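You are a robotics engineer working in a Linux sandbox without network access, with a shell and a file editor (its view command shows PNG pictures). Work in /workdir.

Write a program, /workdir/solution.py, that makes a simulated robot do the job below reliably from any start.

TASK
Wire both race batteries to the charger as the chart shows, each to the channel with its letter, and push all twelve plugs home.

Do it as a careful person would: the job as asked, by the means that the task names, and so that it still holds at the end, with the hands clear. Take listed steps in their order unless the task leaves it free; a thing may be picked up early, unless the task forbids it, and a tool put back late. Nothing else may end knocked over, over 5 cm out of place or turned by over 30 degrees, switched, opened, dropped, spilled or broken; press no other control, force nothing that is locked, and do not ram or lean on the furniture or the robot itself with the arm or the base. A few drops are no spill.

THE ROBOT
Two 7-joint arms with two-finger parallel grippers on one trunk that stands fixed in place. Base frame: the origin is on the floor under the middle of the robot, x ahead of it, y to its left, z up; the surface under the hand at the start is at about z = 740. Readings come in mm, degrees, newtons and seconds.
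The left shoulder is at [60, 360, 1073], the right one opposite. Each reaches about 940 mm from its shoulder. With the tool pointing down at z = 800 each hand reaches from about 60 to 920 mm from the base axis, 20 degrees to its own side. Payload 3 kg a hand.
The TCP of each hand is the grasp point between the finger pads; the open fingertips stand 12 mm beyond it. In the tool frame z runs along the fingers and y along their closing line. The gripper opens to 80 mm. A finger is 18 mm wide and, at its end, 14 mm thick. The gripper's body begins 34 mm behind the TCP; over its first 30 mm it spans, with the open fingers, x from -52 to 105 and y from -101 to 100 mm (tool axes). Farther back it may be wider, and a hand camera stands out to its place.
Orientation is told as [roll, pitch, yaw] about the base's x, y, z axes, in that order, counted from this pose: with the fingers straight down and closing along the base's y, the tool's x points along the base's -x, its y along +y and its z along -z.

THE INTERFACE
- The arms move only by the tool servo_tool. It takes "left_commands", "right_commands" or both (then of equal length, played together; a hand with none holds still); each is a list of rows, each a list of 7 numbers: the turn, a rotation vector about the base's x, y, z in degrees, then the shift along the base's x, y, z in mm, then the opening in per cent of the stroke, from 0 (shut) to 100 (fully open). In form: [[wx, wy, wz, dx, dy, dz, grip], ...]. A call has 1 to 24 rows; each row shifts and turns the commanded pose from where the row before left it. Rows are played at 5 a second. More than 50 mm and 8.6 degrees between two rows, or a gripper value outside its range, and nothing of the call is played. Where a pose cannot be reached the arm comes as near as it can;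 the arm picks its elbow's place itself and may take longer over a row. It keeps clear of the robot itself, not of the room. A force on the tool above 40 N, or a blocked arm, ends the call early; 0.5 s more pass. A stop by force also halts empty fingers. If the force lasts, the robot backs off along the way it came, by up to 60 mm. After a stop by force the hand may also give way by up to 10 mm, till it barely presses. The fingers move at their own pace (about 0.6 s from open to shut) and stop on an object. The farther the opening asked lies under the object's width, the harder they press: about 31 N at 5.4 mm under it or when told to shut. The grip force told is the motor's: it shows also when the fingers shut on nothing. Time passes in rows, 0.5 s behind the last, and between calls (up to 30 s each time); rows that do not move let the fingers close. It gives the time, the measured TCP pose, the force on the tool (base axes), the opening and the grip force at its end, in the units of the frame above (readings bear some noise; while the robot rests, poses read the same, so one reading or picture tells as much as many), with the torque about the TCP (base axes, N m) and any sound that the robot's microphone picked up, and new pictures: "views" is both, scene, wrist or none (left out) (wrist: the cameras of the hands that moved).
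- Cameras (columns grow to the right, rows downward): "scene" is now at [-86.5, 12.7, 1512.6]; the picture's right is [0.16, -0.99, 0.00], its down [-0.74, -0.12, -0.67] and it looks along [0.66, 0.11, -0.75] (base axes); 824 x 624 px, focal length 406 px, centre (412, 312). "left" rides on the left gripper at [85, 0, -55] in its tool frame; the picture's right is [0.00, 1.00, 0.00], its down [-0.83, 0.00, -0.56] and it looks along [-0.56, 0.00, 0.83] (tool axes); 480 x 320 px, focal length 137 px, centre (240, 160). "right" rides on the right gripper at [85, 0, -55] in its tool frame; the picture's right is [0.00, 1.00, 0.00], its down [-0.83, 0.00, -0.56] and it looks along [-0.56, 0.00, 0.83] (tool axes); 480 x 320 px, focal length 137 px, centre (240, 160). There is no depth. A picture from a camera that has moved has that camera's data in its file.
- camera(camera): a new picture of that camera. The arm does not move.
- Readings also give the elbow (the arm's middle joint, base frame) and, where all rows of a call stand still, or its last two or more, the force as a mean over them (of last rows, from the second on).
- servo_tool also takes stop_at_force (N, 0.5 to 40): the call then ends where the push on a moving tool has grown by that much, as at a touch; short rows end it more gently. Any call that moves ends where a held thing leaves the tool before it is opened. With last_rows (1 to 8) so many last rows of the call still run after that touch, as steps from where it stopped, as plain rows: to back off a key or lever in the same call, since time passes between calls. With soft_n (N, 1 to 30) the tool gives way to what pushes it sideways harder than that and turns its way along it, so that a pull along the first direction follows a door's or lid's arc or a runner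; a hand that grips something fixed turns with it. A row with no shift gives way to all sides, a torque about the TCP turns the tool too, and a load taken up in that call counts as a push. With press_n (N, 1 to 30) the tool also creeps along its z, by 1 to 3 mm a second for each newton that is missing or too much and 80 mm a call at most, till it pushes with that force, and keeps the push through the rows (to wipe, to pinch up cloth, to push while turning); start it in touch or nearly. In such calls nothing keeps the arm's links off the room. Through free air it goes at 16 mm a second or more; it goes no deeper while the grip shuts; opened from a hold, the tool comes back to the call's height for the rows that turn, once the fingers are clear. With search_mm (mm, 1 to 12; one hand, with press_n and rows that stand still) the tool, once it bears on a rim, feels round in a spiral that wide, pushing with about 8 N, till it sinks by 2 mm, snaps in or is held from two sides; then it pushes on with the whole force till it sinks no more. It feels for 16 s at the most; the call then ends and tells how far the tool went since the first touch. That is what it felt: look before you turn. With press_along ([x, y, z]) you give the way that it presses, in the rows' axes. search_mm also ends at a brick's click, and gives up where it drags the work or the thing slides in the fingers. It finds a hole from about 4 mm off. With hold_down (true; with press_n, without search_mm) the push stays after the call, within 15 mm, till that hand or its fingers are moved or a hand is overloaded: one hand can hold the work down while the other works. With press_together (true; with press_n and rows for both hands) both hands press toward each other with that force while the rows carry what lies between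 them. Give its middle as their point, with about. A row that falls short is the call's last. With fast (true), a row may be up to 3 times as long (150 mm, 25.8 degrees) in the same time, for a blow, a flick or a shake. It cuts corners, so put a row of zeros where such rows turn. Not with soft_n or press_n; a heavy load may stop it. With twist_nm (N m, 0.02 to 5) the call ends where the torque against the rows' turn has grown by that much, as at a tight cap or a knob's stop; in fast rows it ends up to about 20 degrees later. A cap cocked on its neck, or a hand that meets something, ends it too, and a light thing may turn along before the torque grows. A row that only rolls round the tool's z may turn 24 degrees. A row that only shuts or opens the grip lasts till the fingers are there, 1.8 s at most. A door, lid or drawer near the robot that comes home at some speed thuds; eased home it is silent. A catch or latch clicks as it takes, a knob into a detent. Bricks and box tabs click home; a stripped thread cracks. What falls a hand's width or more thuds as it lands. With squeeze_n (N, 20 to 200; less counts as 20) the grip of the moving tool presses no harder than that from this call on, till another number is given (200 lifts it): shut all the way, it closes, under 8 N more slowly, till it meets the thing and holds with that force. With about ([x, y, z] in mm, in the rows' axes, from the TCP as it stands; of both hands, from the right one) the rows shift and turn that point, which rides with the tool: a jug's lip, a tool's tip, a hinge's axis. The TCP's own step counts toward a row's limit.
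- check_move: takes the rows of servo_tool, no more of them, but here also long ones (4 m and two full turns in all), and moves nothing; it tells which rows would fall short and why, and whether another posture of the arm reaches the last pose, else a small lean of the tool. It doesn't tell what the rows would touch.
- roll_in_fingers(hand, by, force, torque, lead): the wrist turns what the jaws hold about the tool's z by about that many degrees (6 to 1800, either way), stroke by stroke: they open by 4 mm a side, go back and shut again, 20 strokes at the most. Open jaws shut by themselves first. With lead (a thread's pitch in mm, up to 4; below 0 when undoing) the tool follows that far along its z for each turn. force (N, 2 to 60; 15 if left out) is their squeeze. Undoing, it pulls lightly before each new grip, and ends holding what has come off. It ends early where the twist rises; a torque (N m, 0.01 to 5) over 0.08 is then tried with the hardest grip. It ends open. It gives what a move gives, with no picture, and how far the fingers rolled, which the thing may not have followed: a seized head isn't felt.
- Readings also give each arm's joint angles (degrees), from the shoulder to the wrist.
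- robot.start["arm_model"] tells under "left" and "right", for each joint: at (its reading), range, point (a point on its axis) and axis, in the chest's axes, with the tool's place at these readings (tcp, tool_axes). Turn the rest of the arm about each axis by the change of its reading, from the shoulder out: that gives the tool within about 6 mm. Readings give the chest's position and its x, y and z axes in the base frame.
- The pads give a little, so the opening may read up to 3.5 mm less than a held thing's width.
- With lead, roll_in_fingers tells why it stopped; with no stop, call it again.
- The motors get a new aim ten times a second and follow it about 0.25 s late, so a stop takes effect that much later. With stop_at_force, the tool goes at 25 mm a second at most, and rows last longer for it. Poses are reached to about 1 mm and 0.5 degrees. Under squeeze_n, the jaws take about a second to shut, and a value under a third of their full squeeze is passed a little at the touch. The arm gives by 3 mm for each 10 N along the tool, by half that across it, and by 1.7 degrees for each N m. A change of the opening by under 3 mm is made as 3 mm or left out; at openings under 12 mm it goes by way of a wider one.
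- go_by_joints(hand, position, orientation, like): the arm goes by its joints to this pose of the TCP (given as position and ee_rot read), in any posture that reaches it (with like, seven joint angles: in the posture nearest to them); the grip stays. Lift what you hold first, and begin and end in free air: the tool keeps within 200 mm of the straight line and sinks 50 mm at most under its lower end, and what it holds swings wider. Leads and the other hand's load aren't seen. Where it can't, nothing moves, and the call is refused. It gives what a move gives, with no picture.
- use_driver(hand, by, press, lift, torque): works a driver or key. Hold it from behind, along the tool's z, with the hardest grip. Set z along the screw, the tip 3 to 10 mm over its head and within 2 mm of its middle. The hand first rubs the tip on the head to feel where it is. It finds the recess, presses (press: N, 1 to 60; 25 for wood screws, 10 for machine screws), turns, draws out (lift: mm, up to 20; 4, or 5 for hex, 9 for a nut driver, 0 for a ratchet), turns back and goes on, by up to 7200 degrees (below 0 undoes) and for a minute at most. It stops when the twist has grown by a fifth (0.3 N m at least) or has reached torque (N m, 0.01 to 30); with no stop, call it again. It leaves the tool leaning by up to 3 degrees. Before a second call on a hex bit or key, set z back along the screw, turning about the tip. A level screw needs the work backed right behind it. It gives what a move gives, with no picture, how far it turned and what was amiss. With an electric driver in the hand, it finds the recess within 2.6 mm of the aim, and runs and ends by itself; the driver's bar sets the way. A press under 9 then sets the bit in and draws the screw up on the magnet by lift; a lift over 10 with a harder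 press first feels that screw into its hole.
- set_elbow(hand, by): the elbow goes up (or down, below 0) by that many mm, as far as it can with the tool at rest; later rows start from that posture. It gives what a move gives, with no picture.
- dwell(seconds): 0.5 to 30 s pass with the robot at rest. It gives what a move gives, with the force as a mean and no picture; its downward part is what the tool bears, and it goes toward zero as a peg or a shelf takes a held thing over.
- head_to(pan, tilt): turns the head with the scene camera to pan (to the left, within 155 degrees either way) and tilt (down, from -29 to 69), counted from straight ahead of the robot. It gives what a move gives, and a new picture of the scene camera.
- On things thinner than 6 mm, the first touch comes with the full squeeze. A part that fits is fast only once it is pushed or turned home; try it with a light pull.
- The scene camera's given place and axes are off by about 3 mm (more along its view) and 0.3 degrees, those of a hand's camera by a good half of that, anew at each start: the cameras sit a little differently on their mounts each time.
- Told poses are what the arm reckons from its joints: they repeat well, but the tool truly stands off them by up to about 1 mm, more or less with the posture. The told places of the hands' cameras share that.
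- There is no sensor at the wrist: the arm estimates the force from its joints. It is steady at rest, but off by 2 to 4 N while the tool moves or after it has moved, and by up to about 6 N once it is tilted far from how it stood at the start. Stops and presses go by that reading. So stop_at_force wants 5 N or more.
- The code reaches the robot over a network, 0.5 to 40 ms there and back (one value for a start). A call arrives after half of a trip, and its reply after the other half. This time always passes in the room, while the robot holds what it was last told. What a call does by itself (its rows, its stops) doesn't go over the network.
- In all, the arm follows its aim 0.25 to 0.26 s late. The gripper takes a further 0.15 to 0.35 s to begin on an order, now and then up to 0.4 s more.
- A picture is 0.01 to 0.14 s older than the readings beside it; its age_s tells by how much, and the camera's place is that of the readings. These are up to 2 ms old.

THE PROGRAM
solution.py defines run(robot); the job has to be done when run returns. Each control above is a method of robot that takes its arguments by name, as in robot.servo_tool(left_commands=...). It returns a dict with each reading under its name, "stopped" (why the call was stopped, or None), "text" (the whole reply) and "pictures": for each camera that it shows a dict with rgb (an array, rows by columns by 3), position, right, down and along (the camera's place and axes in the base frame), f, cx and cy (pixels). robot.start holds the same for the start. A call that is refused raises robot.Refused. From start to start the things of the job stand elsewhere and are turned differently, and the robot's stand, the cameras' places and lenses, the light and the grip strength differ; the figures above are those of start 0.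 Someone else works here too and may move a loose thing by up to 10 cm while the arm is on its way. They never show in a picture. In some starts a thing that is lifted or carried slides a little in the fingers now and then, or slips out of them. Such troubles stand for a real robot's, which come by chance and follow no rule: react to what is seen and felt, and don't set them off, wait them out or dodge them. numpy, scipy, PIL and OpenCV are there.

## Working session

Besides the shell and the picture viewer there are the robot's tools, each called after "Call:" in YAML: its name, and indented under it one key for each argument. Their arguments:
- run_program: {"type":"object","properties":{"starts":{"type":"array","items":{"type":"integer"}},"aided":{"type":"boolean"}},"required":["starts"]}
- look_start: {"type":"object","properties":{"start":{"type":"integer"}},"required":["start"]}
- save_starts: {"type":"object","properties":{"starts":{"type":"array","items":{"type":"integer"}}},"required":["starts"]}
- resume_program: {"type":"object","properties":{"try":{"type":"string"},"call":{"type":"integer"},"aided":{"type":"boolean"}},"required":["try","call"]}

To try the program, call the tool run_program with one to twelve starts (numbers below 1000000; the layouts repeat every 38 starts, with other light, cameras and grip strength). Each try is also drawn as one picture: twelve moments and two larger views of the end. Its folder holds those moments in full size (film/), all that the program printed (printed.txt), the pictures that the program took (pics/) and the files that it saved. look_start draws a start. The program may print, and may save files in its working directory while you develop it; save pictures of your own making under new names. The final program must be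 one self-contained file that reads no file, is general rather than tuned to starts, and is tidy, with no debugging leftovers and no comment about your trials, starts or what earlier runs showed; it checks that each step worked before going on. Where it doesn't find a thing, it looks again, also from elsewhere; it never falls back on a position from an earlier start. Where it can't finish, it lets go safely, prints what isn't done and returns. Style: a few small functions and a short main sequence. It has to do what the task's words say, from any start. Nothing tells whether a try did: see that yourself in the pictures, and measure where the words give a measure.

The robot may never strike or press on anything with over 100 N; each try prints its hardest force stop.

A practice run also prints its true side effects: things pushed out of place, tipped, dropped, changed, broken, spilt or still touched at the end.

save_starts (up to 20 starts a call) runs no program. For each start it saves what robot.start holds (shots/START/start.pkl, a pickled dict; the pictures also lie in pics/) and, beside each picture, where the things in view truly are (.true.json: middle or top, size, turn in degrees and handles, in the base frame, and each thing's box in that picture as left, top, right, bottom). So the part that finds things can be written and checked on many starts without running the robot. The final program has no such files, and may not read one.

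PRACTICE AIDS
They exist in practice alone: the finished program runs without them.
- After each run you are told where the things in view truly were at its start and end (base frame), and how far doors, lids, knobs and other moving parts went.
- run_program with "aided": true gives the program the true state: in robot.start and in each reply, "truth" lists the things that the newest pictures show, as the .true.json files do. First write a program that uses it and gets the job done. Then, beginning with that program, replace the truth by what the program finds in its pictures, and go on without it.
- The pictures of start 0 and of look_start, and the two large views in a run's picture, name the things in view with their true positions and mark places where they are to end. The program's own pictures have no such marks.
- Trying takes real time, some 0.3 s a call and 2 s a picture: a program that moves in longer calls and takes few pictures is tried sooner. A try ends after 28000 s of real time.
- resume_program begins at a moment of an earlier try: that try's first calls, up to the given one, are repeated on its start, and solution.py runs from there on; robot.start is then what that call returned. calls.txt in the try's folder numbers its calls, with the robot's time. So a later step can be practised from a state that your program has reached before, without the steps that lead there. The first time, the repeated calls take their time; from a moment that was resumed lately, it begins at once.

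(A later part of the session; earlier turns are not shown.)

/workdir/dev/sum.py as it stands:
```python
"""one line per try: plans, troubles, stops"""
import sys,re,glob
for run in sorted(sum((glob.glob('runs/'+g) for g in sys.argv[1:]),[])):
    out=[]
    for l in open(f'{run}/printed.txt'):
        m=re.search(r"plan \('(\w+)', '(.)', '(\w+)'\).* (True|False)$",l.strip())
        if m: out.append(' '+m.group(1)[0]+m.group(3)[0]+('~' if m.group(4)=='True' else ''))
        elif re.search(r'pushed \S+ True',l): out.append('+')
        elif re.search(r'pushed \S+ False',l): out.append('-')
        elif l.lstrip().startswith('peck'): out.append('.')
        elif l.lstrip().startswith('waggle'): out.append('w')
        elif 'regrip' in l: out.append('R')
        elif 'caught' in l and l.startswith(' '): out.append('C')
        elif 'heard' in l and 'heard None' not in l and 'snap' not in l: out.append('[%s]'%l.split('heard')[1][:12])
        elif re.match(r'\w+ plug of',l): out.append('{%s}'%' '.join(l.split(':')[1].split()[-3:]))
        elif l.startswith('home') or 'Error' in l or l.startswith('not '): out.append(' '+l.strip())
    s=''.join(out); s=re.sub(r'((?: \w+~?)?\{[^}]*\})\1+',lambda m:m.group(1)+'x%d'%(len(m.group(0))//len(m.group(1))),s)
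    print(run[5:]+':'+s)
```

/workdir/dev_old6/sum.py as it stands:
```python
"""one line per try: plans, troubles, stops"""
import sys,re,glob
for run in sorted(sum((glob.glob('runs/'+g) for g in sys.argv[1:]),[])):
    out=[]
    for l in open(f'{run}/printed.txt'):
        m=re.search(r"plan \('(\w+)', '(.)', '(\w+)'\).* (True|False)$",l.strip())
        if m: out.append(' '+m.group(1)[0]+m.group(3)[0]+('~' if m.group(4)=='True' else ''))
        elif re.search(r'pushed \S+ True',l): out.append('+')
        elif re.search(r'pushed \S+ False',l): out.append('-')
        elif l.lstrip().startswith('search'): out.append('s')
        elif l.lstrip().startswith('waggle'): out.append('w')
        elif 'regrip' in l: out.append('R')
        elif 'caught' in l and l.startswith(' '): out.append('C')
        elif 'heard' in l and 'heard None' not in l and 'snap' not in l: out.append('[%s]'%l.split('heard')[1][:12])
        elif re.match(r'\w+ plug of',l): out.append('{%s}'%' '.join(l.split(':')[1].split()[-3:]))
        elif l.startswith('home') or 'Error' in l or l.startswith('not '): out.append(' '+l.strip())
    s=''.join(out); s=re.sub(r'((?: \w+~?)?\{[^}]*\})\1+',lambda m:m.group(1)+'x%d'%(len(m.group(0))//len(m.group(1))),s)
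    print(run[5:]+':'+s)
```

Call:
run_program:
  starts: [22,23,24,25,26,27,28,29,30,31,32,33]
  aided: true

```text
start 22: the program ran to its end; ended at 1425 s after 1094 calls; force stops 0; side effects: none; picture: runs/037_start22/film.png
truly, at the start (base frame, mm): red lead middle [601.0, 293.0, 752.0]; red plug middle [581.0, 200.0, 754.0], turned -180.0 degrees; red plug middle [623.0, 200.0, 754.0], turned -180.0 degrees; white lead middle [699.0, 294.0, 752.0]; white plug middle [679.0, 203.0, 754.0], turned -180.0 degrees; white plug middle [721.0, 203.0, 754.0], turned -180.0 degrees; black lead middle [797.0, 294.0, 752.0]; black plug middle [777.0, 201.0, 754.0], turned -180.0 degrees; black plug middle [819.0, 201.0, 754.0], turned -180.0 degrees; black lead middle [605.0, -323.0, 752.0]; black plug middle [583.0, -229.0, 754.0], turned 0.0 degrees; black plug middle [625.0, -229.0, 754.0], turned 0.0 degrees; red lead middle [703.0, -322.0, 752.0]; red plug middle [681.0, -229.0, 754.0], turned 0.0 degrees; red plug middle [723.0, -229.0, 754.0], turned 0.0 degrees; white lead middle [800.0, -322.0, 752.0]
truly, at the end (base frame, mm): red lead middle [609.0, 46.0, 798.0]; red plug middle [716.0, 77.0, 781.0], turned -89.0 degrees; red plug middle [610.0, 82.0, 786.0], turned 4.0 degrees; white lead middle [650.0, 94.0, 775.0]; white plug middle [714.0, 15.0, 781.0], turned -95.0 degrees; white plug middle [722.0, 188.0, 758.0], turned -26.0 degrees; black lead middle [638.0, -17.0, 788.0]; black plug middle [717.0, 45.0, 781.0], turned -89.0 degrees; black plug middle [610.0, 17.0, 784.0], turned 0.0 degrees; black lead middle [610.0, -119.0, 800.0]; black plug middle [717.0, -75.0, 781.0], turned -89.0 degrees; black plug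 middle [611.0, -147.0, 784.0], turned -179.0 degrees; red lead middle [603.0, -46.0, 797.0]; red plug middle [718.0, -43.0, 781.0], turned -89.0 degrees; red plug middle [610.0, -84.0, 784.0], turned -179.0 degrees; white lead middle [603.0, -101.0, 789.0]
1 -3)
white plug of battery A: the hand has no room at the socket
follow 1356.5 1 [-0.2  0.4  0. ] -0.0
  see#80 1356.5 
  see#81 1361.1 w 1.09 (26 203 6) h68 p-0 e(-0 -1 -3)
white plug of battery A: the hand has no room at the socket
follow 1369.2 1 [-0.3  0.4  0. ] -0.0
  see#82 1369.2 
  see#83 1373.7 w 1.08 (26 203 6) h68 p-0 e(-0 -1 -3)
white plug of battery A: the hand has no room at the socket
follow 1381.6 1 [-0.3  0.7  0. ] -0.0
  see#84 1381.6 
  see#85 1386.2 w 1.10 (26 203 6) h69 p0 e(-0 -1 -3)
white plug of battery A: the hand has no room at the socket
follow 1394.5 1 [-0.2  0.5  0. ] -0.0
  see#86 1394.5 
  see#87 1399.0 w 1.08 (26 203 6) h68 p-0 e(-0 -1 -3)
white plug of battery A: the hand has no room at the socket
follow 1407.1 1 [-0.1  0.4  0. ] -0.0
  see#88 1407.1 
  see#89 1411.7 w 1.09 (26 203 6) h68 p-0 e(-0 -1 -3)
white plug of battery A: the hand has no room at the socket
follow 1420.0 1 [-0.3  0.5  0. ] -0.0
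  see#90 1420.0 
not home: white plug of battery A

start 23: the program ran to its end; ended at 1417 s after 1745 calls; force stops 0; side effects: none; picture: runs/037_start23/film.png
truly, at the start (base frame, mm): red lead middle [660.0, 310.0, 752.0]; red plug middle [638.0, 217.0, 754.0], turned 179.0 degrees; red plug middle [680.0, 216.0, 754.0], turned 179.0 degrees; white lead middle [758.0, 309.0, 752.0]; white plug middle [736.0, 219.0, 754.0], turned 179.0 degrees; white plug middle [778.0, 218.0, 754.0], turned 179.0 degrees; black lead middle [856.0, 308.0, 752.0]; black plug middle [834.0, 215.0, 754.0], turned 179.0 degrees; black plug middle [876.0, 214.0, 754.0], turned 179.0 degrees; black lead middle [654.0, -306.0, 752.0]; black plug middle [634.0, -212.0, 754.0], turned -1.0 degrees; black plug middle [676.0, -213.0, 754.0], turned -1.0 degrees; red lead middle [752.0, -307.0, 752.0]; red plug middle [732.0, -213.0, 754.0], turned -1.0 degrees; red plug middle [774.0, -214.0, 754.0], turned -1.0 degrees; white lead middle [850.0, -308.0, 752.0]
truly, at the end (base frame, mm): red lead middle [661.0, 125.0, 770.0]; red plug middle [771.0, 93.0, 781.0], turned -91.0 degrees; red plug middle [722.0, 211.0, 755.0], turned -56.0 degrees; white lead middle [679.0, 84.0, 776.0]; white plug middle [767.0, 30.0, 781.0], turned -94.0 degrees; white plug middle [759.0, 162.0, 758.0], turned -58.0 degrees; black lead middle [690.0, 123.0, 767.0]; black plug middle [770.0, 61.0, 781.0], turned -91.0 degrees; black plug middle [789.0, 154.0, 754.0], turned -88.0 degrees; black lead middle [660.0, -64.0, 793.0]; black plug middle [770.0, -59.0, 781.0], turned -91.0 degrees; black plug middle [662.0, -130.0, 784.0], turned 121.0 degrees; red lead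 middle [678.0, -73.0, 775.0]; red plug middle [769.0, -27.0, 781.0], turned -91.0 degrees; red plug middle [763.0, -145.0, 757.0], turned -119.0 degrees; white lead middle [680.0, -129.0, 769.0]
0.0
  see#163 1363.2 
  see#164 1367.7 r 0.82 (15 -145 5) h-36 p-0 e(-0 2 -2) | w 0.88 (23 -181 6) h-18 p-0 e(3 -209 -26)
white plug of battery B: the hand has no room at the socket
follow 1375.9 3 [0.1 0.3 0. ] 0.0
  see#165 1375.9 
  see#166 1380.4 r 0.81 (15 -145 6) h-35 p-0 e(-0 2 -2) | w 0.92 (23 -181 6) h-17 p0 e(3 -209 -26)
white plug of battery B: the hand has no room at the socket
follow 1388.6 3 [0.3 0.4 0. ] 0.0
  see#167 1388.6 
  see#168 1393.1 r 0.90 (15 -145 5) h-36 p-0 e(-0 2 -2) | w 0.95 (23 -181 6) h-18 p-0 e(3 -209 -26)
white plug of battery B: the hand has no room at the socket
follow 1400.5 3 [0.2 0.2 0. ] 0.0
  see#169 1400.5 
  see#170 1405.0 r 0.84 (15 -145 5) h-35 p-0 e(-0 2 -2) | w 0.92 (23 -181 5) h-17 p-0 e(3 -209 -26)
white plug of battery B: the hand has no room at the socket
follow 1413.1 3 [0.  0.4 0. ] 0.0
  see#171 1413.1 
not home: red plug of battery A; black plug of battery A; white plug of battery A; red plug of battery B; white plug of battery B

start 24: the program ran to its end; ended at 1345 s after 1609 calls; force stops 0; side effects: none; picture: runs/037_start24/film.png
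truly, at the start (base frame, mm): red lead middle [663.0, 345.0, 752.0]; red plug middle [641.0, 251.0, 754.0], turned 179.0 degrees; red plug middle [683.0, 251.0, 754.0], turned 179.0 degrees; white lead middle [761.0, 343.0, 752.0]; white plug middle [739.0, 253.0, 754.0], turned 179.0 degrees; white plug middle [781.0, 252.0, 754.0], turned 179.0 degrees; black lead middle [859.0, 341.0, 752.0]; black plug middle [837.0, 248.0, 754.0], turned 179.0 degrees; black plug middle [879.0, 247.0, 754.0], turned 179.0 degrees; black lead middle [653.0, -272.0, 752.0]; black plug middle [634.0, -178.0, 754.0], turned -1.0 degrees; black plug middle [676.0, -178.0, 754.0], turned -1.0 degrees; red lead middle [751.0, -273.0, 752.0]; red plug middle [731.0, -179.0, 754.0], turned -1.0 degrees; red plug middle [774.0, -180.0, 754.0], turned -1.0 degrees; white lead middle [849.0, -275.0, 752.0]
truly, at the end (base frame, mm): red lead middle [665.0, 99.0, 793.0]; red plug middle [773.0, 127.0, 781.0], turned -91.0 degrees; red plug middle [665.0, 133.0, 784.0], turned 47.0 degrees; white lead middle [680.0, 117.0, 776.0]; white plug middle [769.0, 64.0, 781.0], turned -94.0 degrees; white plug middle [760.0, 192.0, 758.0], turned -60.0 degrees; black lead middle [703.0, 35.0, 782.0]; black plug middle [773.0, 95.0, 781.0], turned -91.0 degrees; black plug middle [664.0, 69.0, 784.0], turned 46.0 degrees; black lead middle [659.0, -76.0, 767.0]; black plug middle [771.0, -25.0, 781.0], turned -90.0 degrees; black plug middle [722.0, -152.0, 755.0], turned -104.0 degrees; red lead middle [677.0, -39.0, 775.0]; red plug middle [771.0, 7.0, 781.0], turned -91.0 degrees; red plug middle [760.0, -109.0, 757.0], turned -118.0 degrees; white lead middle [689.0, -110.0, 768.0]
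and 22.0 degrees; a
   unreachable right hand would fall short: row 2, 3, 4, 5 (row 2: the arm is stretched; short by 12.0 mm and 27.0 degrees; a
   unreachable right hand would fall short: row 2, 3, 4 (row 2: the arm is stretched; short by 9.0 mm and 18.0 degrees; anoth
   unreachable right hand would fall short: row 2, 3, 4, 5 (row 2: the arm is stretched; short by 11.0 mm and 21.0 degrees; a
   unreachable right hand would fall short: row 2, 3, 4, 5 (row 2: the arm is stretched; short by 7.0 mm and 17.0 degrees; an
   unreachable right hand would fall short: row 2, 3, 4, 5 (row 2: the arm is stretched; short by 12.0 mm and 23.0 degrees; a
   unreachable right hand would fall short: row 2, 3, 4, 5 (row 2: the arm is stretched; short by 5.0 mm and 13.0 degrees; an
black plug of battery B: the hand has no room at the socket
follow 1340.5 3 [ 0.  -0.2  0. ] -0.2
  see#149 1340.5 
not home: white plug of battery A; red plug of battery B; black plug of battery B; white plug of battery B

start 25: the program ran to its end; ended at 1260 s after 1498 calls; force stops 0; side effects: none; picture: runs/037_start25/film.png
truly, at the start (base frame, mm): red lead middle [656.0, 270.0, 752.0]; red plug middle [634.0, 177.0, 754.0], turned 179.0 degrees; red plug middle [676.0, 176.0, 754.0], turned 179.0 degrees; white lead middle [754.0, 269.0, 752.0]; white plug middle [732.0, 178.0, 754.0], turned 179.0 degrees; white plug middle [774.0, 178.0, 754.0], turned 179.0 degrees; black lead middle [852.0, 267.0, 752.0]; black plug middle [830.0, 174.0, 754.0], turned 179.0 degrees; black plug middle [872.0, 173.0, 754.0], turned 179.0 degrees; black lead middle [647.0, -346.0, 752.0]; black plug middle [627.0, -252.0, 754.0], turned -1.0 degrees; black plug middle [669.0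, -253.0, 754.0], turned -1.0 degrees; red lead middle [745.0, -348.0, 752.0]; red plug middle [725.0, -254.0, 754.0], turned -1.0 degrees; red plug middle [767.0, -254.0, 754.0], turned -1.0 degrees; white lead middle [843.0, -349.0, 752.0]
truly, at the end (base frame, mm): red lead middle [656.0, 86.0, 770.0]; red plug middle [766.0, 52.0, 781.0], turned -91.0 degrees; red plug middle [717.0, 171.0, 755.0], turned -59.0 degrees; white lead middle [674.0, 45.0, 776.0]; white plug middle [763.0, -11.0, 781.0], turned -93.0 degrees; white plug middle [749.0, 131.0, 758.0], turned -51.0 degrees; black lead middle [681.0, 84.0, 766.0]; black plug middle [766.0, 21.0, 781.0], turned -91.0 degrees; black plug middle [776.0, 123.0, 755.0], turned -89.0 degrees; black lead middle [658.0, -149.0, 797.0]; black plug middle [764.0, -100.0, 781.0], turned -91.0 degrees; black plug middle [655.0, -170.0, 784.0], turned -180.0 degrees; red lead middle [656.0, -49.0, 796.0]; red plug middle [765.0, -68.0, 781.0], turned -91.0 degrees; red plug middle [656.0, -106.0, 784.0], turned 180.0 degrees; white lead middle [648.0, -122.0, 790.0]
tretched; short by 11.0 mm and 23.0 degrees; an
   unreachable left hand would fall short: row 2, 3, 4, 5 (row 2: the arm is stretched; short by 12.0 mm and 21.0 degrees; an
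   unreachable left hand would fall short: row 2, 3, 4, 5 (row 2: the arm is stretched; short by 15.0 mm and 27.0 degrees; an
   unreachable left hand would fall short: row 2, 3, 4 (row 2: the arm is stretched; short by 9.0 mm and 18.0 degrees; anothe
   unreachable left hand would fall short: row 2, 3, 4, 5 (row 2: the arm is stretched; short by 13.0 mm and 20.0 degrees; an
   unreachable left hand would fall short: row 2, 3, 4, 5 (row 2: the arm is stretched; short by 9.0 mm and 17.0 degrees; ano
   unreachable left hand would fall short: row 2, 3, 4, 5 (row 2: the arm is stretched; short by 7.0 mm and 13.0 degrees; ano
red plug of battery A: the hand has no room at the socket
follow 1255.2 2 [ 0.5 -0.1  0. ] 0.1
  see#128 1255.2 
not home: red plug of battery A; black plug of battery A; white plug of battery A

start 26: the program ran to its end; ended at 1444 s after 1305 calls; force stops 0; side effects: none; picture: runs/037_start26/film.png
truly, at the start (base frame, mm): red lead middle [648.0, 329.0, 752.0]; red plug middle [628.0, 236.0, 754.0], turned -180.0 degrees; red plug middle [670.0, 236.0, 754.0], turned -180.0 degrees; white lead middle [747.0, 330.0, 752.0]; white plug middle [726.0, 239.0, 754.0], turned -180.0 degrees; white plug middle [768.0, 239.0, 754.0], turned -180.0 degrees; black lead middle [844.0, 330.0, 752.0]; black plug middle [824.0, 236.0, 754.0], turned -180.0 degrees; black plug middle [866.0, 236.0, 754.0], turned -180.0 degrees; black lead middle [650.0, -287.0, 752.0]; black plug middle [629.0, -193.0, 754.0], turned 0.0 degrees; black plug middle [671.0, -193.0, 754.0], turned 0.0 degrees; red lead middle [748.0, -287.0, 752.0]; red plug middle [727.0, -193.0, 754.0], turned 0.0 degrees; red plug middle [769.0, -193.0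, 754.0], turned 0.0 degrees; white lead middle [846.0, -287.0, 752.0]
truly, at the end (base frame, mm): red lead middle [655.0, 82.0, 797.0]; red plug middle [763.0, 113.0, 781.0], turned -89.0 degrees; red plug middle [656.0, 118.0, 784.0], turned 14.0 degrees; white lead middle [669.0, 99.0, 776.0]; white plug middle [760.0, 50.0, 781.0], turned -91.0 degrees; white plug middle [747.0, 176.0, 758.0], turned -60.0 degrees; black lead middle [694.0, 21.0, 782.0]; black plug middle [762.0, 81.0, 781.0], turned -90.0 degrees; black plug middle [656.0, 54.0, 784.0], turned 46.0 degrees; black lead middle [655.0, -49.0, 793.0]; black plug middle [764.0, -39.0, 781.0], turned -90.0 degrees; black plug middle [657.0, -111.0, 784.0], turned 91.0 degrees; red lead middle [671.0, -56.0, 776.0]; red plug middle [763.0, -7.0, 781.0], turned -90.0 degrees; red plug middle [756.0, -123.0, 757.0], turned -115.0 degrees; white lead middle [669.0, -111.0, 770.0]
 battery B: the hand has no room at the socket
follow 1398.8 1 [-0.  -0.6  0. ] 0.0
  see#127 1398.8 
  see#128 1403.4 r 0.92 (13 -144 6) h-32 p-0 e(-1 1 -2) | b 0.57 (-49 -57 5) h-118 p0 e(-72 3 -26) | w 0.94 (10 -193 5) h-20 p0 e(-8 -221 -26)
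white plug of battery B: the hand has no room at the socket
follow 1412.2 1 [ 0.1 -0.5  0. ] 0.0
  see#129 1412.2 
  see#130 1416.8 r 0.91 (13 -143 6) h-32 p-0 e(-1 1 -2) | b 0.52 (-51 -45 6) h105 p0 e(-74 15 -26) | b 0.60 (-48 -62 6) h-86 p0 e(-71 -2 -26) | w 0.93 (9 -193 5) h-21 p0 e(-8 -221 -26)
white plug of battery B: the hand has no room at the socket
follow 1426.0 1 [-0.1 -0.2  0. ] 0.0
  see#131 1426.0 
  see#132 1430.6 r 0.91 (13 -144 6) h-32 p-0 e(-1 1 -2) | b 0.53 (-50 -60 6) h-116 p0 e(-72 1 -26) | w 0.92 (9 -193 6) h-20 p0 e(-8 -221 -26)
white plug of battery B: the hand has no room at the socket
follow 1438.9 1 [-0.2 -0.3  0. ] 0.0
  see#133 1438.9 
not home: white plug of battery A; red plug of battery B; white plug of battery B

start 27: the program ran to its end; ended at 990 s after 786 calls; force stops 0; side effects: none; picture: runs/037_start27/film.png
truly, at the start (base frame, mm): red lead middle [594.0, 289.0, 752.0]; red plug middle [574.0, 195.0, 754.0], turned -179.0 degrees; red plug middle [616.0, 195.0, 754.0], turned -179.0 degrees; white lead middle [692.0, 290.0, 752.0]; white plug middle [672.0, 199.0, 754.0], turned -179.0 degrees; white plug middle [714.0, 200.0, 754.0], turned -179.0 degrees; black lead middle [790.0, 291.0, 752.0]; black plug middle [770.0, 197.0, 754.0], turned -179.0 degrees; black plug middle [812.0, 198.0, 754.0], turned -179.0 degrees; black lead middle [602.0, -328.0, 752.0]; black plug middle [580.0, -234.0, 754.0], turned 1.0 degrees; black plug middle [622.0, -234.0, 754.0], turned 1.0 degrees; red lead middle [700.0, -326.0, 752.0]; red plug middle [678.0, -233.0, 754.0], turned 1.0 degrees; red plug middle [720.0, -232.0, 754.0], turned 1.0 degrees; white lead middle [798.0, -325.0, 752.0]
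truly, at the end (base frame, mm): red lead middle [595.0, 59.0, 789.0]; red plug middle [711.0, 74.0, 781.0], turned -89.0 degrees; red plug middle [604.0, 77.0, 784.0], turned 2.0 degrees; white lead middle [596.0, 24.0, 790.0]; white plug middle [709.0, 11.0, 781.0], turned -93.0 degrees; white plug middle [605.0, 45.0, 787.0], turned 0.0 degrees; black lead middle [628.0, -19.0, 789.0]; black plug middle [712.0, 42.0, 781.0], turned -89.0 degrees; black plug middle [604.0, 13.0, 784.0], turned 4.0 degrees; black lead middle [606.0, -122.0, 801.0]; black plug middle [713.0, -78.0, 781.0], turned -89.0 degrees; black plug middle [607.0, -151.0, 784.0], turned -179.0 degrees; red lead middle [596.0, -50.0, 797.0]; red plug middle [712.0, -46.0, 781.0], turned -89.0 degrees; red plug middle [606.0, -87.0, 784.0], turned 178.0 degrees; white lead middle [598.0, -103.0, 789.0]
.9 b 1.03 (13 -225 6) h-38 p-0 e(0 1 -0)
plan ('B', 'B', 'black') (15, False, 0.0, 0, 0.0) [ -86. -141.   41.] [-89.  72.   0.] False
  see#59 944.9 b 0.92 (13 -224 4) h-38 p2 e(1 1 -1)
   gripped 952.2 11.0 [-0.1  0.   0.4]
  see#60 961.5 
   held: truth-want [-0.  1.  0.] tilt 2 yaw -179.0
     step [ 0.  -0.4 18.3] [0.3 0.3 0.2] 
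     step [-0.1 -0.3 16.2] [0.8 1.  0.8] 
     step [-0.2 -0.1 13.6] [1.  0.1 1.1] 
     step [-0.1 -0.2 11.7] [ 0.9 -0.3  0. ] 
     step [-0.4 -0.2 10.4] [-0.7 -0.7  2.9] 
     step [-0.5 -0.4  9.4] [-0.5 -0.6  4.4] 
     step [-0.4 -0.1  6.9] [-0.2 -0.3  3.2] 
     step [-0.4 -0.2  5.7] [-0.7 -0.1  4.8] 
     step [-0.4 -0.1  5. ] [-1.  -1.   8.7] 
     step [-0.4 -0.4  4. ] [-1.5 -1.6 11.8] 
     step [-0.4 -0.2  1.2] [ 0.3 -0.4  8.6] 
     step [-0.3 -0.5 -0.2] [ 0.3 -0.8  8.2] 
   peck 971.6 (0, 0) touch 9.0 easy 10.0 depth 14.2 force 8
   pushed 971.6 True [-0.3 -0.5 -0.2] 11.0
follow 985.2 0 [0. 0. 0.] 0.0
  see#61 985.2 
all twelve plugs are home

start 28: the program ran to its end; ended at 1995 s after 1592 calls; force stops 1, the hardest at 40 N; side effects: none; picture: runs/037_start28/film.png
truly, at the start (base frame, mm): red lead middle [614.0, 247.0, 752.0]; red plug middle [593.0, 153.0, 754.0], turned 179.0 degrees; red plug middle [635.0, 153.0, 754.0], turned 179.0 degrees; white lead middle [713.0, 246.0, 752.0]; white plug middle [691.0, 155.0, 754.0], turned 179.0 degrees; white plug middle [733.0, 155.0, 754.0], turned 179.0 degrees; black lead middle [810.0, 244.0, 752.0]; black plug middle [789.0, 151.0, 754.0], turned 179.0 degrees; black plug middle [831.0, 150.0, 754.0], turned 179.0 degrees; black lead middle [608.0, -369.0, 752.0]; black plug middle [587.0, -276.0, 754.0], turned -1.0 degrees; black plug middle [629.0, -276.0, 754.0], turned -1.0 degrees; red lead middle [705.0, -371.0, 752.0]; red plug middle [685.0, -277.0, 754.0], turned -1.0 degrees; red plug middle [727.0, -277.0, 754.0], turned -1.0 degrees; white lead middle [803.0, -372.0, 752.0]
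truly, at the end (base frame, mm): red lead middle [633.0, 2.0, 802.0]; red plug middle [727.0, 30.0, 781.0], turned -90.0 degrees; red plug middle [620.0, 35.0, 784.0], turned 90.0 degrees; white lead middle [639.0, 12.0, 779.0]; white plug middle [723.0, -33.0, 781.0], turned -95.0 degrees; white plug middle [667.0, 55.0, 763.0], turned 2.0 degrees; black lead middle [648.0, -63.0, 788.0]; black plug middle [727.0, -2.0, 781.0], turned -90.0 degrees; black plug middle [619.0, -28.0, 784.0], turned 30.0 degrees; black lead middle [609.0, -147.0, 792.0]; black plug middle [725.0, -122.0, 781.0], turned -90.0 degrees; black plug middle [616.0, -194.0, 784.0], turned -179.0 degrees; red lead middle [612.0, -84.0, 803.0]; red plug middle [725.0, -90.0, 781.0], turned -91.0 degrees; red plug middle [617.0, -130.0, 784.0], turned -179.0 degrees; white lead middle [640.0, -197.0, 776.0]
llow 1928.1 1 [-0.2 -0.7  0. ] 0.0
  see#133 1928.1 
  see#134 1932.6 w 0.73 (-20 -202 5) h-103 p-0 e(-41 -229 -26)
white plug of battery B: the hand has no room at the socket
follow 1940.8 1 [-0.3 -0.5  0. ] 0.0
  see#135 1940.8 
  see#136 1945.3 w 0.74 (-20 -202 5) h-103 p-0 e(-41 -230 -26)
white plug of battery B: the hand has no room at the socket
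follow 1953.2 1 [-0.1 -0.5  0. ] 0.0
  see#137 1953.2 
  see#138 1957.7 w 0.72 (-20 -202 5) h-103 p-0 e(-41 -230 -26)
white plug of battery B: the hand has no room at the socket
follow 1966.2 1 [-0.3 -0.9  0. ] 0.0
  see#139 1966.2 
  see#140 1970.7 w 0.75 (-20 -201 5) h-103 p0 e(-41 -229 -26)
white plug of battery B: the hand has no room at the socket
follow 1978.7 1 [0.  0.2 0. ] -0.0
  see#141 1978.7 
  see#142 1983.3 w 0.70 (-20 -202 5) h-103 p0 e(-41 -230 -26)
white plug of battery B: the hand has no room at the socket
follow 1991.1 1 [-0.1  0.   0. ] -0.0
  see#143 1991.1 
not home: white plug of battery A; white plug of battery B

start 29: the program ran to its end; ended at 1172 s after 1058 calls; force stops 0; side effects: none; picture: runs/037_start29/film.png
truly, at the start (base frame, mm): red lead middle [614.0, 203.0, 752.0]; red plug middle [593.0, 109.0, 754.0], turned 180.0 degrees; red plug middle [635.0, 109.0, 754.0], turned 180.0 degrees; white lead middle [712.0, 203.0, 752.0]; white plug middle [691.0, 112.0, 754.0], turned 180.0 degrees; white plug middle [733.0, 112.0, 754.0], turned 180.0 degrees; black lead middle [810.0, 203.0, 752.0]; black plug middle [789.0, 109.0, 754.0], turned 180.0 degrees; black plug middle [831.0, 109.0, 754.0], turned 180.0 degrees; black lead middle [613.0, -413.0, 752.0]; black plug middle [592.0, -320.0, 754.0], turned 0.0 degrees; black plug middle [634.0, -320.0, 754.0], turned 0.0 degrees; red lead middle [711.0, -414.0, 752.0]; red plug middle [690.0, -320.0, 754.0], turned 0.0 degrees; red plug middle [732.0, -320.0, 754.0], turned 0.0 degrees; white lead middle [808.0, -414.0, 752.0]
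truly, at the end (base frame, mm): red lead middle [639.0, -55.0, 791.0]; red plug middle [727.0, -14.0, 781.0], turned -90.0 degrees; red plug middle [620.0, -10.0, 787.0], turned 90.0 degrees; white lead middle [636.0, -24.0, 776.0]; white plug middle [725.0, -78.0, 781.0], turned -90.0 degrees; white plug middle [714.0, 55.0, 758.0], turned -59.0 degrees; black lead middle [645.0, 16.0, 768.0]; black plug middle [727.0, -45.0, 781.0], turned -91.0 degrees; black plug middle [743.0, 45.0, 754.0], turned -89.0 degrees; black lead middle [619.0, -209.0, 801.0]; black plug middle [727.0, -166.0, 781.0], turned -90.0 degrees; black plug middle [620.0, -237.0, 784.0], turned -179.0 degrees; red lead middle [618.0, -117.0, 800.0]; red plug middle [727.0, -133.0, 781.0], turned -90.0 degrees; red plug middle [620.0, -174.0, 784.0], turned -179.0 degrees; white lead middle [612.0, -190.0, 788.0]
-3)
white plug of battery A: the hand has no room at the socket
follow 1113.7 1 [ 0.5 -0.3  0. ] -0.0
  see#98 1113.7 
  see#99 1118.2 b 0.83 (36 151 5) h-0 p0 e(-0 0 1) | w 0.94 (8 158 6) h35 p0 e(-0 -3 -3)
white plug of battery A: the hand has no room at the socket
follow 1126.9 1 [ 0.6 -0.3  0. ] -0.0
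  see#100 1126.9 
  see#101 1131.4 b 0.81 (36 151 5) h0 p0 e(-1 0 1) | w 0.90 (7 158 5) h35 p-0 e(-0 -3 -3)
white plug of battery A: the hand has no room at the socket
follow 1139.9 1 [ 0.7 -0.2  0. ] -0.0
  see#102 1139.9 
  see#103 1144.5 b 0.83 (36 151 5) h-1 p0 e(-1 0 1) | w 0.92 (8 158 5) h35 p0 e(0 -2 -3)
white plug of battery A: the hand has no room at the socket
follow 1153.0 1 [ 0.5 -0.3  0. ] -0.0
  see#104 1153.0 
  see#105 1157.5 b 0.85 (36 151 5) h-1 p0 e(-0 1 1) | w 0.92 (8 158 5) h35 p0 e(0 -2 -3)
white plug of battery A: the hand has no room at the socket
follow 1166.6 1 [ 0.6 -0.3  0. ] -0.0
  see#106 1166.6 
not home: black plug of battery A; white plug of battery A

start 30: the program ran to its end; ended at 1353 s after 1555 calls; force stops 0; side effects: none; picture: runs/037_start30/film.png
truly, at the start (base frame, mm): red lead middle [657.0, 277.0, 752.0]; red plug middle [636.0, 183.0, 754.0], turned 180.0 degrees; red plug middle [678.0, 183.0, 754.0], turned 179.0 degrees; white lead middle [756.0, 276.0, 752.0]; white plug middle [734.0, 186.0, 754.0], turned 180.0 degrees; white plug middle [776.0, 185.0, 754.0], turned 179.0 degrees; black lead middle [853.0, 275.0, 752.0]; black plug middle [832.0, 182.0, 754.0], turned 180.0 degrees; black plug middle [874.0, 181.0, 754.0], turned 179.0 degrees; black lead middle [653.0, -339.0, 752.0]; black plug middle [632.0, -246.0, 754.0], turned -1.0 degrees; black plug middle [674.0, -246.0, 754.0], turned 0.0 degrees; red lead middle [751.0, -340.0, 752.0]; red plug middle [730.0, -246.0, 754.0], turned -1.0 degrees; red plug middle [772.0, -247.0, 754.0], turned 0.0 degrees; white lead middle [848.0, -341.0, 752.0]
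truly, at the end (base frame, mm): red lead middle [660.0, 91.0, 770.0]; red plug middle [769.0, 60.0, 781.0], turned -90.0 degrees; red plug middle [719.0, 176.0, 755.0], turned -56.0 degrees; white lead middle [676.0, 49.0, 776.0]; white plug middle [766.0, -4.0, 781.0], turned -92.0 degrees; white plug middle [754.0, 130.0, 759.0], turned -55.0 degrees; black lead middle [684.0, 89.0, 766.0]; black plug middle [769.0, 28.0, 781.0], turned -91.0 degrees; black plug middle [778.0, 119.0, 754.0], turned -96.0 degrees; black lead middle [653.0, -119.0, 790.0]; black plug middle [768.0, -92.0, 781.0], turned -90.0 degrees; black plug middle [659.0, -163.0, 784.0], turned 166.0 degrees; red lead middle [662.0, -43.0, 792.0]; red plug middle [769.0, -60.0, 781.0], turned -91.0 degrees; red plug middle [660.0, -99.0, 783.0], turned 135.0 degrees; white lead middle [663.0, -139.0, 784.0]
(-25 -106 5) h26 p0 e(-44 -132 -26)
white plug of battery B: the hand has no room at the socket
follow 1291.1 2 [-0.2  0.2  0. ] -0.2
  see#141 1291.1 
  see#142 1295.6 w 0.42 (-26 -106 5) h27 p0 e(-45 -132 -26)
white plug of battery B: the hand has no room at the socket
follow 1303.5 2 [-0.4  0.5  0. ] -0.2
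  see#143 1303.5 
  see#144 1308.0 
  see#145 1313.7 w 0.77 (-23 -110 5) h41 p0 e(-43 -136 -26)
white plug of battery B: the hand has no room at the socket
follow 1319.5 2 [-0.2  0.3  0. ] -0.2
  see#146 1319.5 
  see#147 1324.0 
  see#148 1329.6 w 0.77 (-23 -110 5) h41 p0 e(-43 -137 -26)
white plug of battery B: the hand has no room at the socket
follow 1335.4 2 [-0.3  0.4  0. ] -0.1
  see#149 1335.4 
  see#150 1339.9 w 0.46 (-24 -105 5) h25 p0 e(-44 -132 -26)
white plug of battery B: the hand has no room at the socket
follow 1347.9 2 [-0.4  0.2  0. ] -0.2
  see#151 1347.9 
not home: red plug of battery A; black plug of battery A; white plug of battery A; white plug of battery B

start 31: the program ran to its end; ended at 1259 s after 1479 calls; force stops 0; side effects: none; picture: runs/037_start31/film.png
truly, at the start (base frame, mm): red lead middle [644.0, 253.0, 752.0]; red plug middle [624.0, 159.0, 754.0], turned -180.0 degrees; red plug middle [666.0, 160.0, 754.0], turned -180.0 degrees; white lead middle [742.0, 254.0, 752.0]; white plug middle [722.0, 163.0, 754.0], turned -180.0 degrees; white plug middle [764.0, 163.0, 754.0], turned -180.0 degrees; black lead middle [840.0, 255.0, 752.0]; black plug middle [820.0, 161.0, 754.0], turned -180.0 degrees; black plug middle [862.0, 161.0, 754.0], turned -180.0 degrees; black lead middle [649.0, -363.0, 752.0]; black plug middle [627.0, -270.0, 754.0], turned 0.0 degrees; black plug middle [669.0, -269.0, 754.0], turned 0.0 degrees; red lead middle [747.0, -363.0, 752.0]; red plug middle [725.0, -269.0, 754.0], turned 0.0 degrees; red plug middle [767.0, -269.0, 754.0], turned 0.0 degrees; white lead middle [845.0, -362.0, 752.0]
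truly, at the end (base frame, mm): red lead middle [650.0, 67.0, 770.0]; red plug middle [760.0, 38.0, 781.0], turned -90.0 degrees; red plug middle [707.0, 155.0, 755.0], turned -54.0 degrees; white lead middle [668.0, 27.0, 776.0]; white plug middle [756.0, -25.0, 781.0], turned -93.0 degrees; white plug middle [748.0, 103.0, 758.0], turned -59.0 degrees; black lead middle [679.0, 67.0, 767.0]; black plug middle [760.0, 6.0, 781.0], turned -90.0 degrees; black plug middle [777.0, 94.0, 754.0], turned -90.0 degrees; black lead middle [657.0, -167.0, 792.0]; black plug middle [760.0, -114.0, 781.0], turned -89.0 degrees; black plug middle [653.0, -187.0, 784.0], turned 180.0 degrees; red lead middle [651.0, -67.0, 794.0]; red plug middle [761.0, -82.0, 781.0], turned -90.0 degrees; red plug middle [653.0, -123.0, 784.0], turned 179.0 degrees; white lead middle [645.0, -140.0, 789.0]
s stretched; short by 13.0 mm and 24.0 degrees; an
   unreachable left hand would fall short: row 2, 3, 4, 5 (row 2: the arm is stretched; short by 12.0 mm and 22.0 degrees; an
   unreachable left hand would fall short: row 2, 3, 4, 5 (row 2: the arm is stretched; short by 15.0 mm and 27.0 degrees; an
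   unreachable left hand would fall short: row 2, 3, 4 (row 2: the arm is stretched; short by 11.0 mm and 19.0 degrees; anoth
   unreachable left hand would fall short: row 2, 3, 4, 5 (row 2: the arm is stretched; short by 12.0 mm and 21.0 degrees; an
   unreachable left hand would fall short: row 2, 3, 4, 5 (row 2: the arm is stretched; short by 9.0 mm and 17.0 degrees; ano
   unreachable left hand would fall short: row 2, 3, 4, 5 (row 2: the arm is stretched; short by 9.0 mm and 15.0 degrees; ano
red plug of battery A: the hand has no room at the socket
follow 1254.5 2 [0.6 0.2 0. ] 0.1
  see#128 1254.5 
not home: red plug of battery A; black plug of battery A; white plug of battery A

start 32: the program ran to its end; ended at 1219 s after 1569 calls; force stops 0; side effects: none; picture: runs/037_start32/film.png
truly, at the start (base frame, mm): red lead middle [640.0, 375.0, 752.0]; red plug middle [621.0, 281.0, 754.0], turned -179.0 degrees; red plug middle [663.0, 281.0, 754.0], turned -179.0 degrees; white lead middle [738.0, 377.0, 752.0]; white plug middle [719.0, 285.0, 754.0], turned -179.0 degrees; white plug middle [761.0, 286.0, 754.0], turned -179.0 degrees; black lead middle [836.0, 379.0, 752.0]; black plug middle [817.0, 284.0, 754.0], turned -179.0 degrees; black plug middle [859.0, 285.0, 754.0], turned -179.0 degrees; black lead middle [652.0, -242.0, 752.0]; black plug middle [629.0, -148.0, 754.0], turned 1.0 degrees; black plug middle [671.0, -148.0, 754.0], turned 1.0 degrees; red lead middle [750.0, -240.0, 752.0]; red plug middle [727.0, -146.0, 754.0], turned 1.0 degrees; red plug middle [769.0, -146.0, 754.0], turned 1.0 degrees; white lead middle [848.0, -238.0, 752.0]
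truly, at the end (base frame, mm): red lead middle [642.0, 145.0, 790.0]; red plug middle [758.0, 161.0, 781.0], turned -89.0 degrees; red plug middle [650.0, 163.0, 784.0], turned -1.0 degrees; white lead middle [642.0, 110.0, 789.0]; white plug middle [756.0, 98.0, 781.0], turned -92.0 degrees; white plug middle [651.0, 131.0, 787.0], turned 2.0 degrees; black lead middle [678.0, 64.0, 791.0]; black plug middle [759.0, 129.0, 781.0], turned -88.0 degrees; black plug middle [652.0, 99.0, 784.0], turned 1.0 degrees; black lead middle [652.0, -45.0, 768.0]; black plug middle [761.0, 9.0, 781.0], turned -89.0 degrees; black plug middle [716.0, -119.0, 755.0], turned -103.0 degrees; red lead middle [670.0, -11.0, 779.0]; red plug middle [760.0, 41.0, 781.0], turned -89.0 degrees; red plug middle [758.0, -76.0, 757.0], turned -116.0 degrees; white lead middle [684.0, -80.0, 768.0]
 stretched; short by 10.0 mm and 24.0 degrees; a
   unreachable right hand would fall short: row 2, 3, 4, 5 (row 2: the arm is stretched; short by 15.0 mm and 31.0 degrees; a
   unreachable right hand would fall short: row 2, 3, 4, 5 (row 2: the arm is stretched; short by 11.0 mm and 23.0 degrees; a
   unreachable right hand would fall short: row 2, 3, 4, 5 (row 2: the arm is stretched; short by 12.0 mm and 24.0 degrees; a
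   unreachable right hand would fall short: row 2, 3, 4, 5 (row 2: the arm is stretched; short by 10.0 mm and 21.0 degrees; a
   unreachable right hand would fall short: row 2, 3, 4, 5 (row 2: the arm is stretched; short by 12.0 mm and 25.0 degrees; a
   unreachable right hand would fall short: row 2, 3, 4, 5 (row 2: the arm is stretched; short by 8.0 mm and 18.0 degrees; an
black plug of battery B: the hand has no room at the socket
follow 1213.8 2 [0.2 0.5 0. ] 0.1
  see#126 1213.8 
not home: red plug of battery B; black plug of battery B; white plug of battery B

start 33: the program ran to its end; ended at 1152 s after 1009 calls; force stops 0; side effects: none; picture: runs/037_start33/film.png
truly, at the start (base frame, mm): red lead middle [595.0, 178.0, 752.0]; red plug middle [574.0, 85.0, 754.0], turned 180.0 degrees; red plug middle [616.0, 85.0, 754.0], turned 180.0 degrees; white lead middle [693.0, 178.0, 752.0]; white plug middle [672.0, 87.0, 754.0], turned 180.0 degrees; white plug middle [714.0, 87.0, 754.0], turned 180.0 degrees; black lead middle [791.0, 178.0, 752.0]; black plug middle [770.0, 84.0, 754.0], turned 180.0 degrees; black plug middle [812.0, 84.0, 754.0], turned 180.0 degrees; black lead middle [593.0, -438.0, 752.0]; black plug middle [572.0, -344.0, 754.0], turned 0.0 degrees; black plug middle [614.0, -344.0, 754.0], turned 0.0 degrees; red lead middle [691.0, -438.0, 752.0]; red plug middle [670.0, -345.0, 754.0], turned 0.0 degrees; red plug middle [712.0, -345.0, 754.0], turned 0.0 degrees; white lead middle [789.0, -438.0, 752.0]
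truly, at the end (base frame, mm): red lead middle [621.0, -83.0, 792.0]; red plug middle [708.0, -38.0, 781.0], turned -90.0 degrees; red plug middle [601.0, -35.0, 790.0], turned 34.0 degrees; white lead middle [619.0, -49.0, 779.0]; white plug middle [705.0, -102.0, 781.0], turned -91.0 degrees; white plug middle [701.0, 25.0, 757.0], turned -62.0 degrees; black lead middle [650.0, 8.0, 771.0]; black plug middle [708.0, -70.0, 781.0], turned -92.0 degrees; black plug middle [751.0, 102.0, 754.0], turned -50.0 degrees; black lead middle [600.0, -234.0, 801.0]; black plug middle [708.0, -190.0, 781.0], turned -90.0 degrees; black plug middle [599.0, -262.0, 784.0], turned -180.0 degrees; red lead middle [599.0, -142.0, 804.0]; red plug middle [708.0, -158.0, 781.0], turned -91.0 degrees; red plug middle [600.0, -198.0, 784.0], turned -178.0 degrees; white lead middle [591.0, -213.0, 790.0]
oom at the socket
follow 1095.2 1 [0.2 0.1 0. ] -0.0
  see#95 1095.2 
  see#96 1099.7 b 0.94 (65 232 5) h40 p0 e(-1 -0 1) | w 1.03 (15 154 6) h33 p-0 e(-2 -2 -2)
white plug of battery A: the hand has no room at the socket
follow 1108.5 1 [-0.   0.2  0. ] -0.0
  see#97 1108.5 
  see#98 1112.9 b 0.89 (65 232 5) h40 p0 e(-1 -1 1) | w 1.00 (15 154 6) h33 p-0 e(-1 -1 -2)
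white plug of battery A: the hand has no room at the socket
follow 1121.7 1 [-0.   0.2  0. ] -0.0
  see#99 1121.7 
  see#100 1126.1 b 0.93 (65 232 5) h40 p0 e(-1 -0 1) | w 1.00 (15 154 6) h33 p-0 e(-2 -2 -2)
white plug of battery A: the hand has no room at the socket
follow 1134.5 1 [0.1 0.1 0. ] -0.0
  see#101 1134.5 
  see#102 1139.0 b 0.92 (66 232 5) h40 p0 e(-0 -0 1) | w 1.01 (15 154 6) h33 p-0 e(-1 -2 -2) | w 0.58 (15 154 6) h-147 p0 e(-2 -2 -2)
white plug of battery A: the hand has no room at the socket
follow 1147.3 1 [-0.1  0.2  0. ] -0.0
  see#103 1147.3 
not home: black plug of battery A; white plug of battery A
```

```bash
cd /workdir; python3 dev/sum.py '037_*'
```

```text
037_start22: cb.+ Ab.R+ cw.+ Aw~ Aw.........-{not click home} Aw~ Aw.........-{not click home} Aw~ Aw.........-{not click home} Aw~ cr.+ Ar.+ cr.+ Br~ Br.+ cw.+ Bw~ Bw.+ cb.+ Bb~ Bb.+{at the socket}x7 not home: white plug of battery A
037_start23: cb.+{at the socket}x7 cw.+{at the socket}x7 cr.+{at the socket}x7 cr.+{at the socket}x7 cw.+{at the socket}x7 cb.+ Bb.+{at the socket}x35 not home: red plug of battery A; black plug of battery A; white plug of battery A; red plug of battery B; white plug of battery B
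037_start24: cb.+ Ab.+ cw..+{at the socket}x7 cr.+ Ar.+ cr.+{at the socket}x7 cw.+{at the socket}x7 cb.+{at the socket}x35 not home: white plug of battery A; red plug of battery B; black plug of battery B; white plug of battery B
037_start25: cb.+{at the socket}x7 cw.+{at the socket}x7 cr.+{at the socket}x7 cr.+ Br~ Br.R+ cw.+ Bw~ Bw...+ cb.+ Bb~ Bb.+{at the socket}x21 not home: red plug of battery A; black plug of battery A; white plug of battery A
037_start26: cb.+ Ab..+ cw...+{at the socket}x7 cr.+ Ar.+ cr.+{at the socket}x7 cw.+{at the socket}x7 cb.+ Bb.........-{not click home} Bb{down on something} Bb~ Bb...R+{at the socket}x21 not home: white plug of battery A; red plug of battery B; white plug of battery B
037_start27: cb.+ Ab~ Ab.R+ cw...+ Aw~ Aw.+ cr.+ Ar.+ cr.+ Br~ Br~ Br.....+ cw.+ Bw~ Bw.+ cb.+ Bb~ Bb.+ all twelve plugs are home
037_start28: cb.+ Ab~ Ab.R+ cw.+{at the socket}x3 Aw~{at the socket}x2 Aw.........-{not click home} cr.+ Ar.R-{it is home} Ar~{it was seen}x6[ thud  [519.] cr.+ Br~ Br.+ cw.+ Bw~ Bw.........-{not click home} Bw.........-{not click home} Bw{on its way} Bw~ Bw.........-{not click home} Bw{on its way} cb.+ Bb.R+ Aw~{at the socket}x3 Aw.RF40RR-{it is home}{cannot be gripped}{at the socket} Ar.+{at the socket}x7 not home: white plug of battery A; white plug of battery B
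037_start29: cb.+{at the socket}x7 cw...+{at the socket}x7 cr.+{at the socket} Ar.+ cr.+ Br~ Br.+ cw.+ Bw~ Bw..+ cb.+ Bb~ Bb..+{at the socket}x14 not home: black plug of battery A; white plug of battery A
037_start30: cb.+{at the socket}x7 cw..+{at the socket}x7 cr.+{at the socket}x7 cr.+ Br~ Br.+ cw.+{at the socket}x7 cb.+ Bb.+{at the socket}x28 not home: red plug of battery A; black plug of battery A; white plug of battery A; white plug of battery B
037_start31: cb.+{at the socket}x7 cw.+{at the socket}x7 cr.+{at the socket}x7 cr.+ Br~ Br.+ cw.+ Bw~ Bw.+ cb.+ Bb~ Bb.+{at the socket}x21 not home: red plug of battery A; black plug of battery A; white plug of battery A
037_start32: cb.+ Ab~ Ab.R+ cw.+ Aw~ Aw.+ cr.+ Ar.R+ cr.+{at the socket}x7 cw.+{at the socket}x7 cb.+{at the socket}x28 not home: red plug of battery B; black plug of battery B; white plug of battery B
037_start33: cb.+{at the socket}x7 cw.+{at the socket}x7 cr.+ Ar.R+ cr.+ Br~ Br.+ cw.+ Bw.+ cb.+ Bb~ Bb.+{at the socket}x2 Ab~{at the socket}x2 Ab~ Ab~{at the socket}x7 not home: black plug of battery A; white plug of battery A
```

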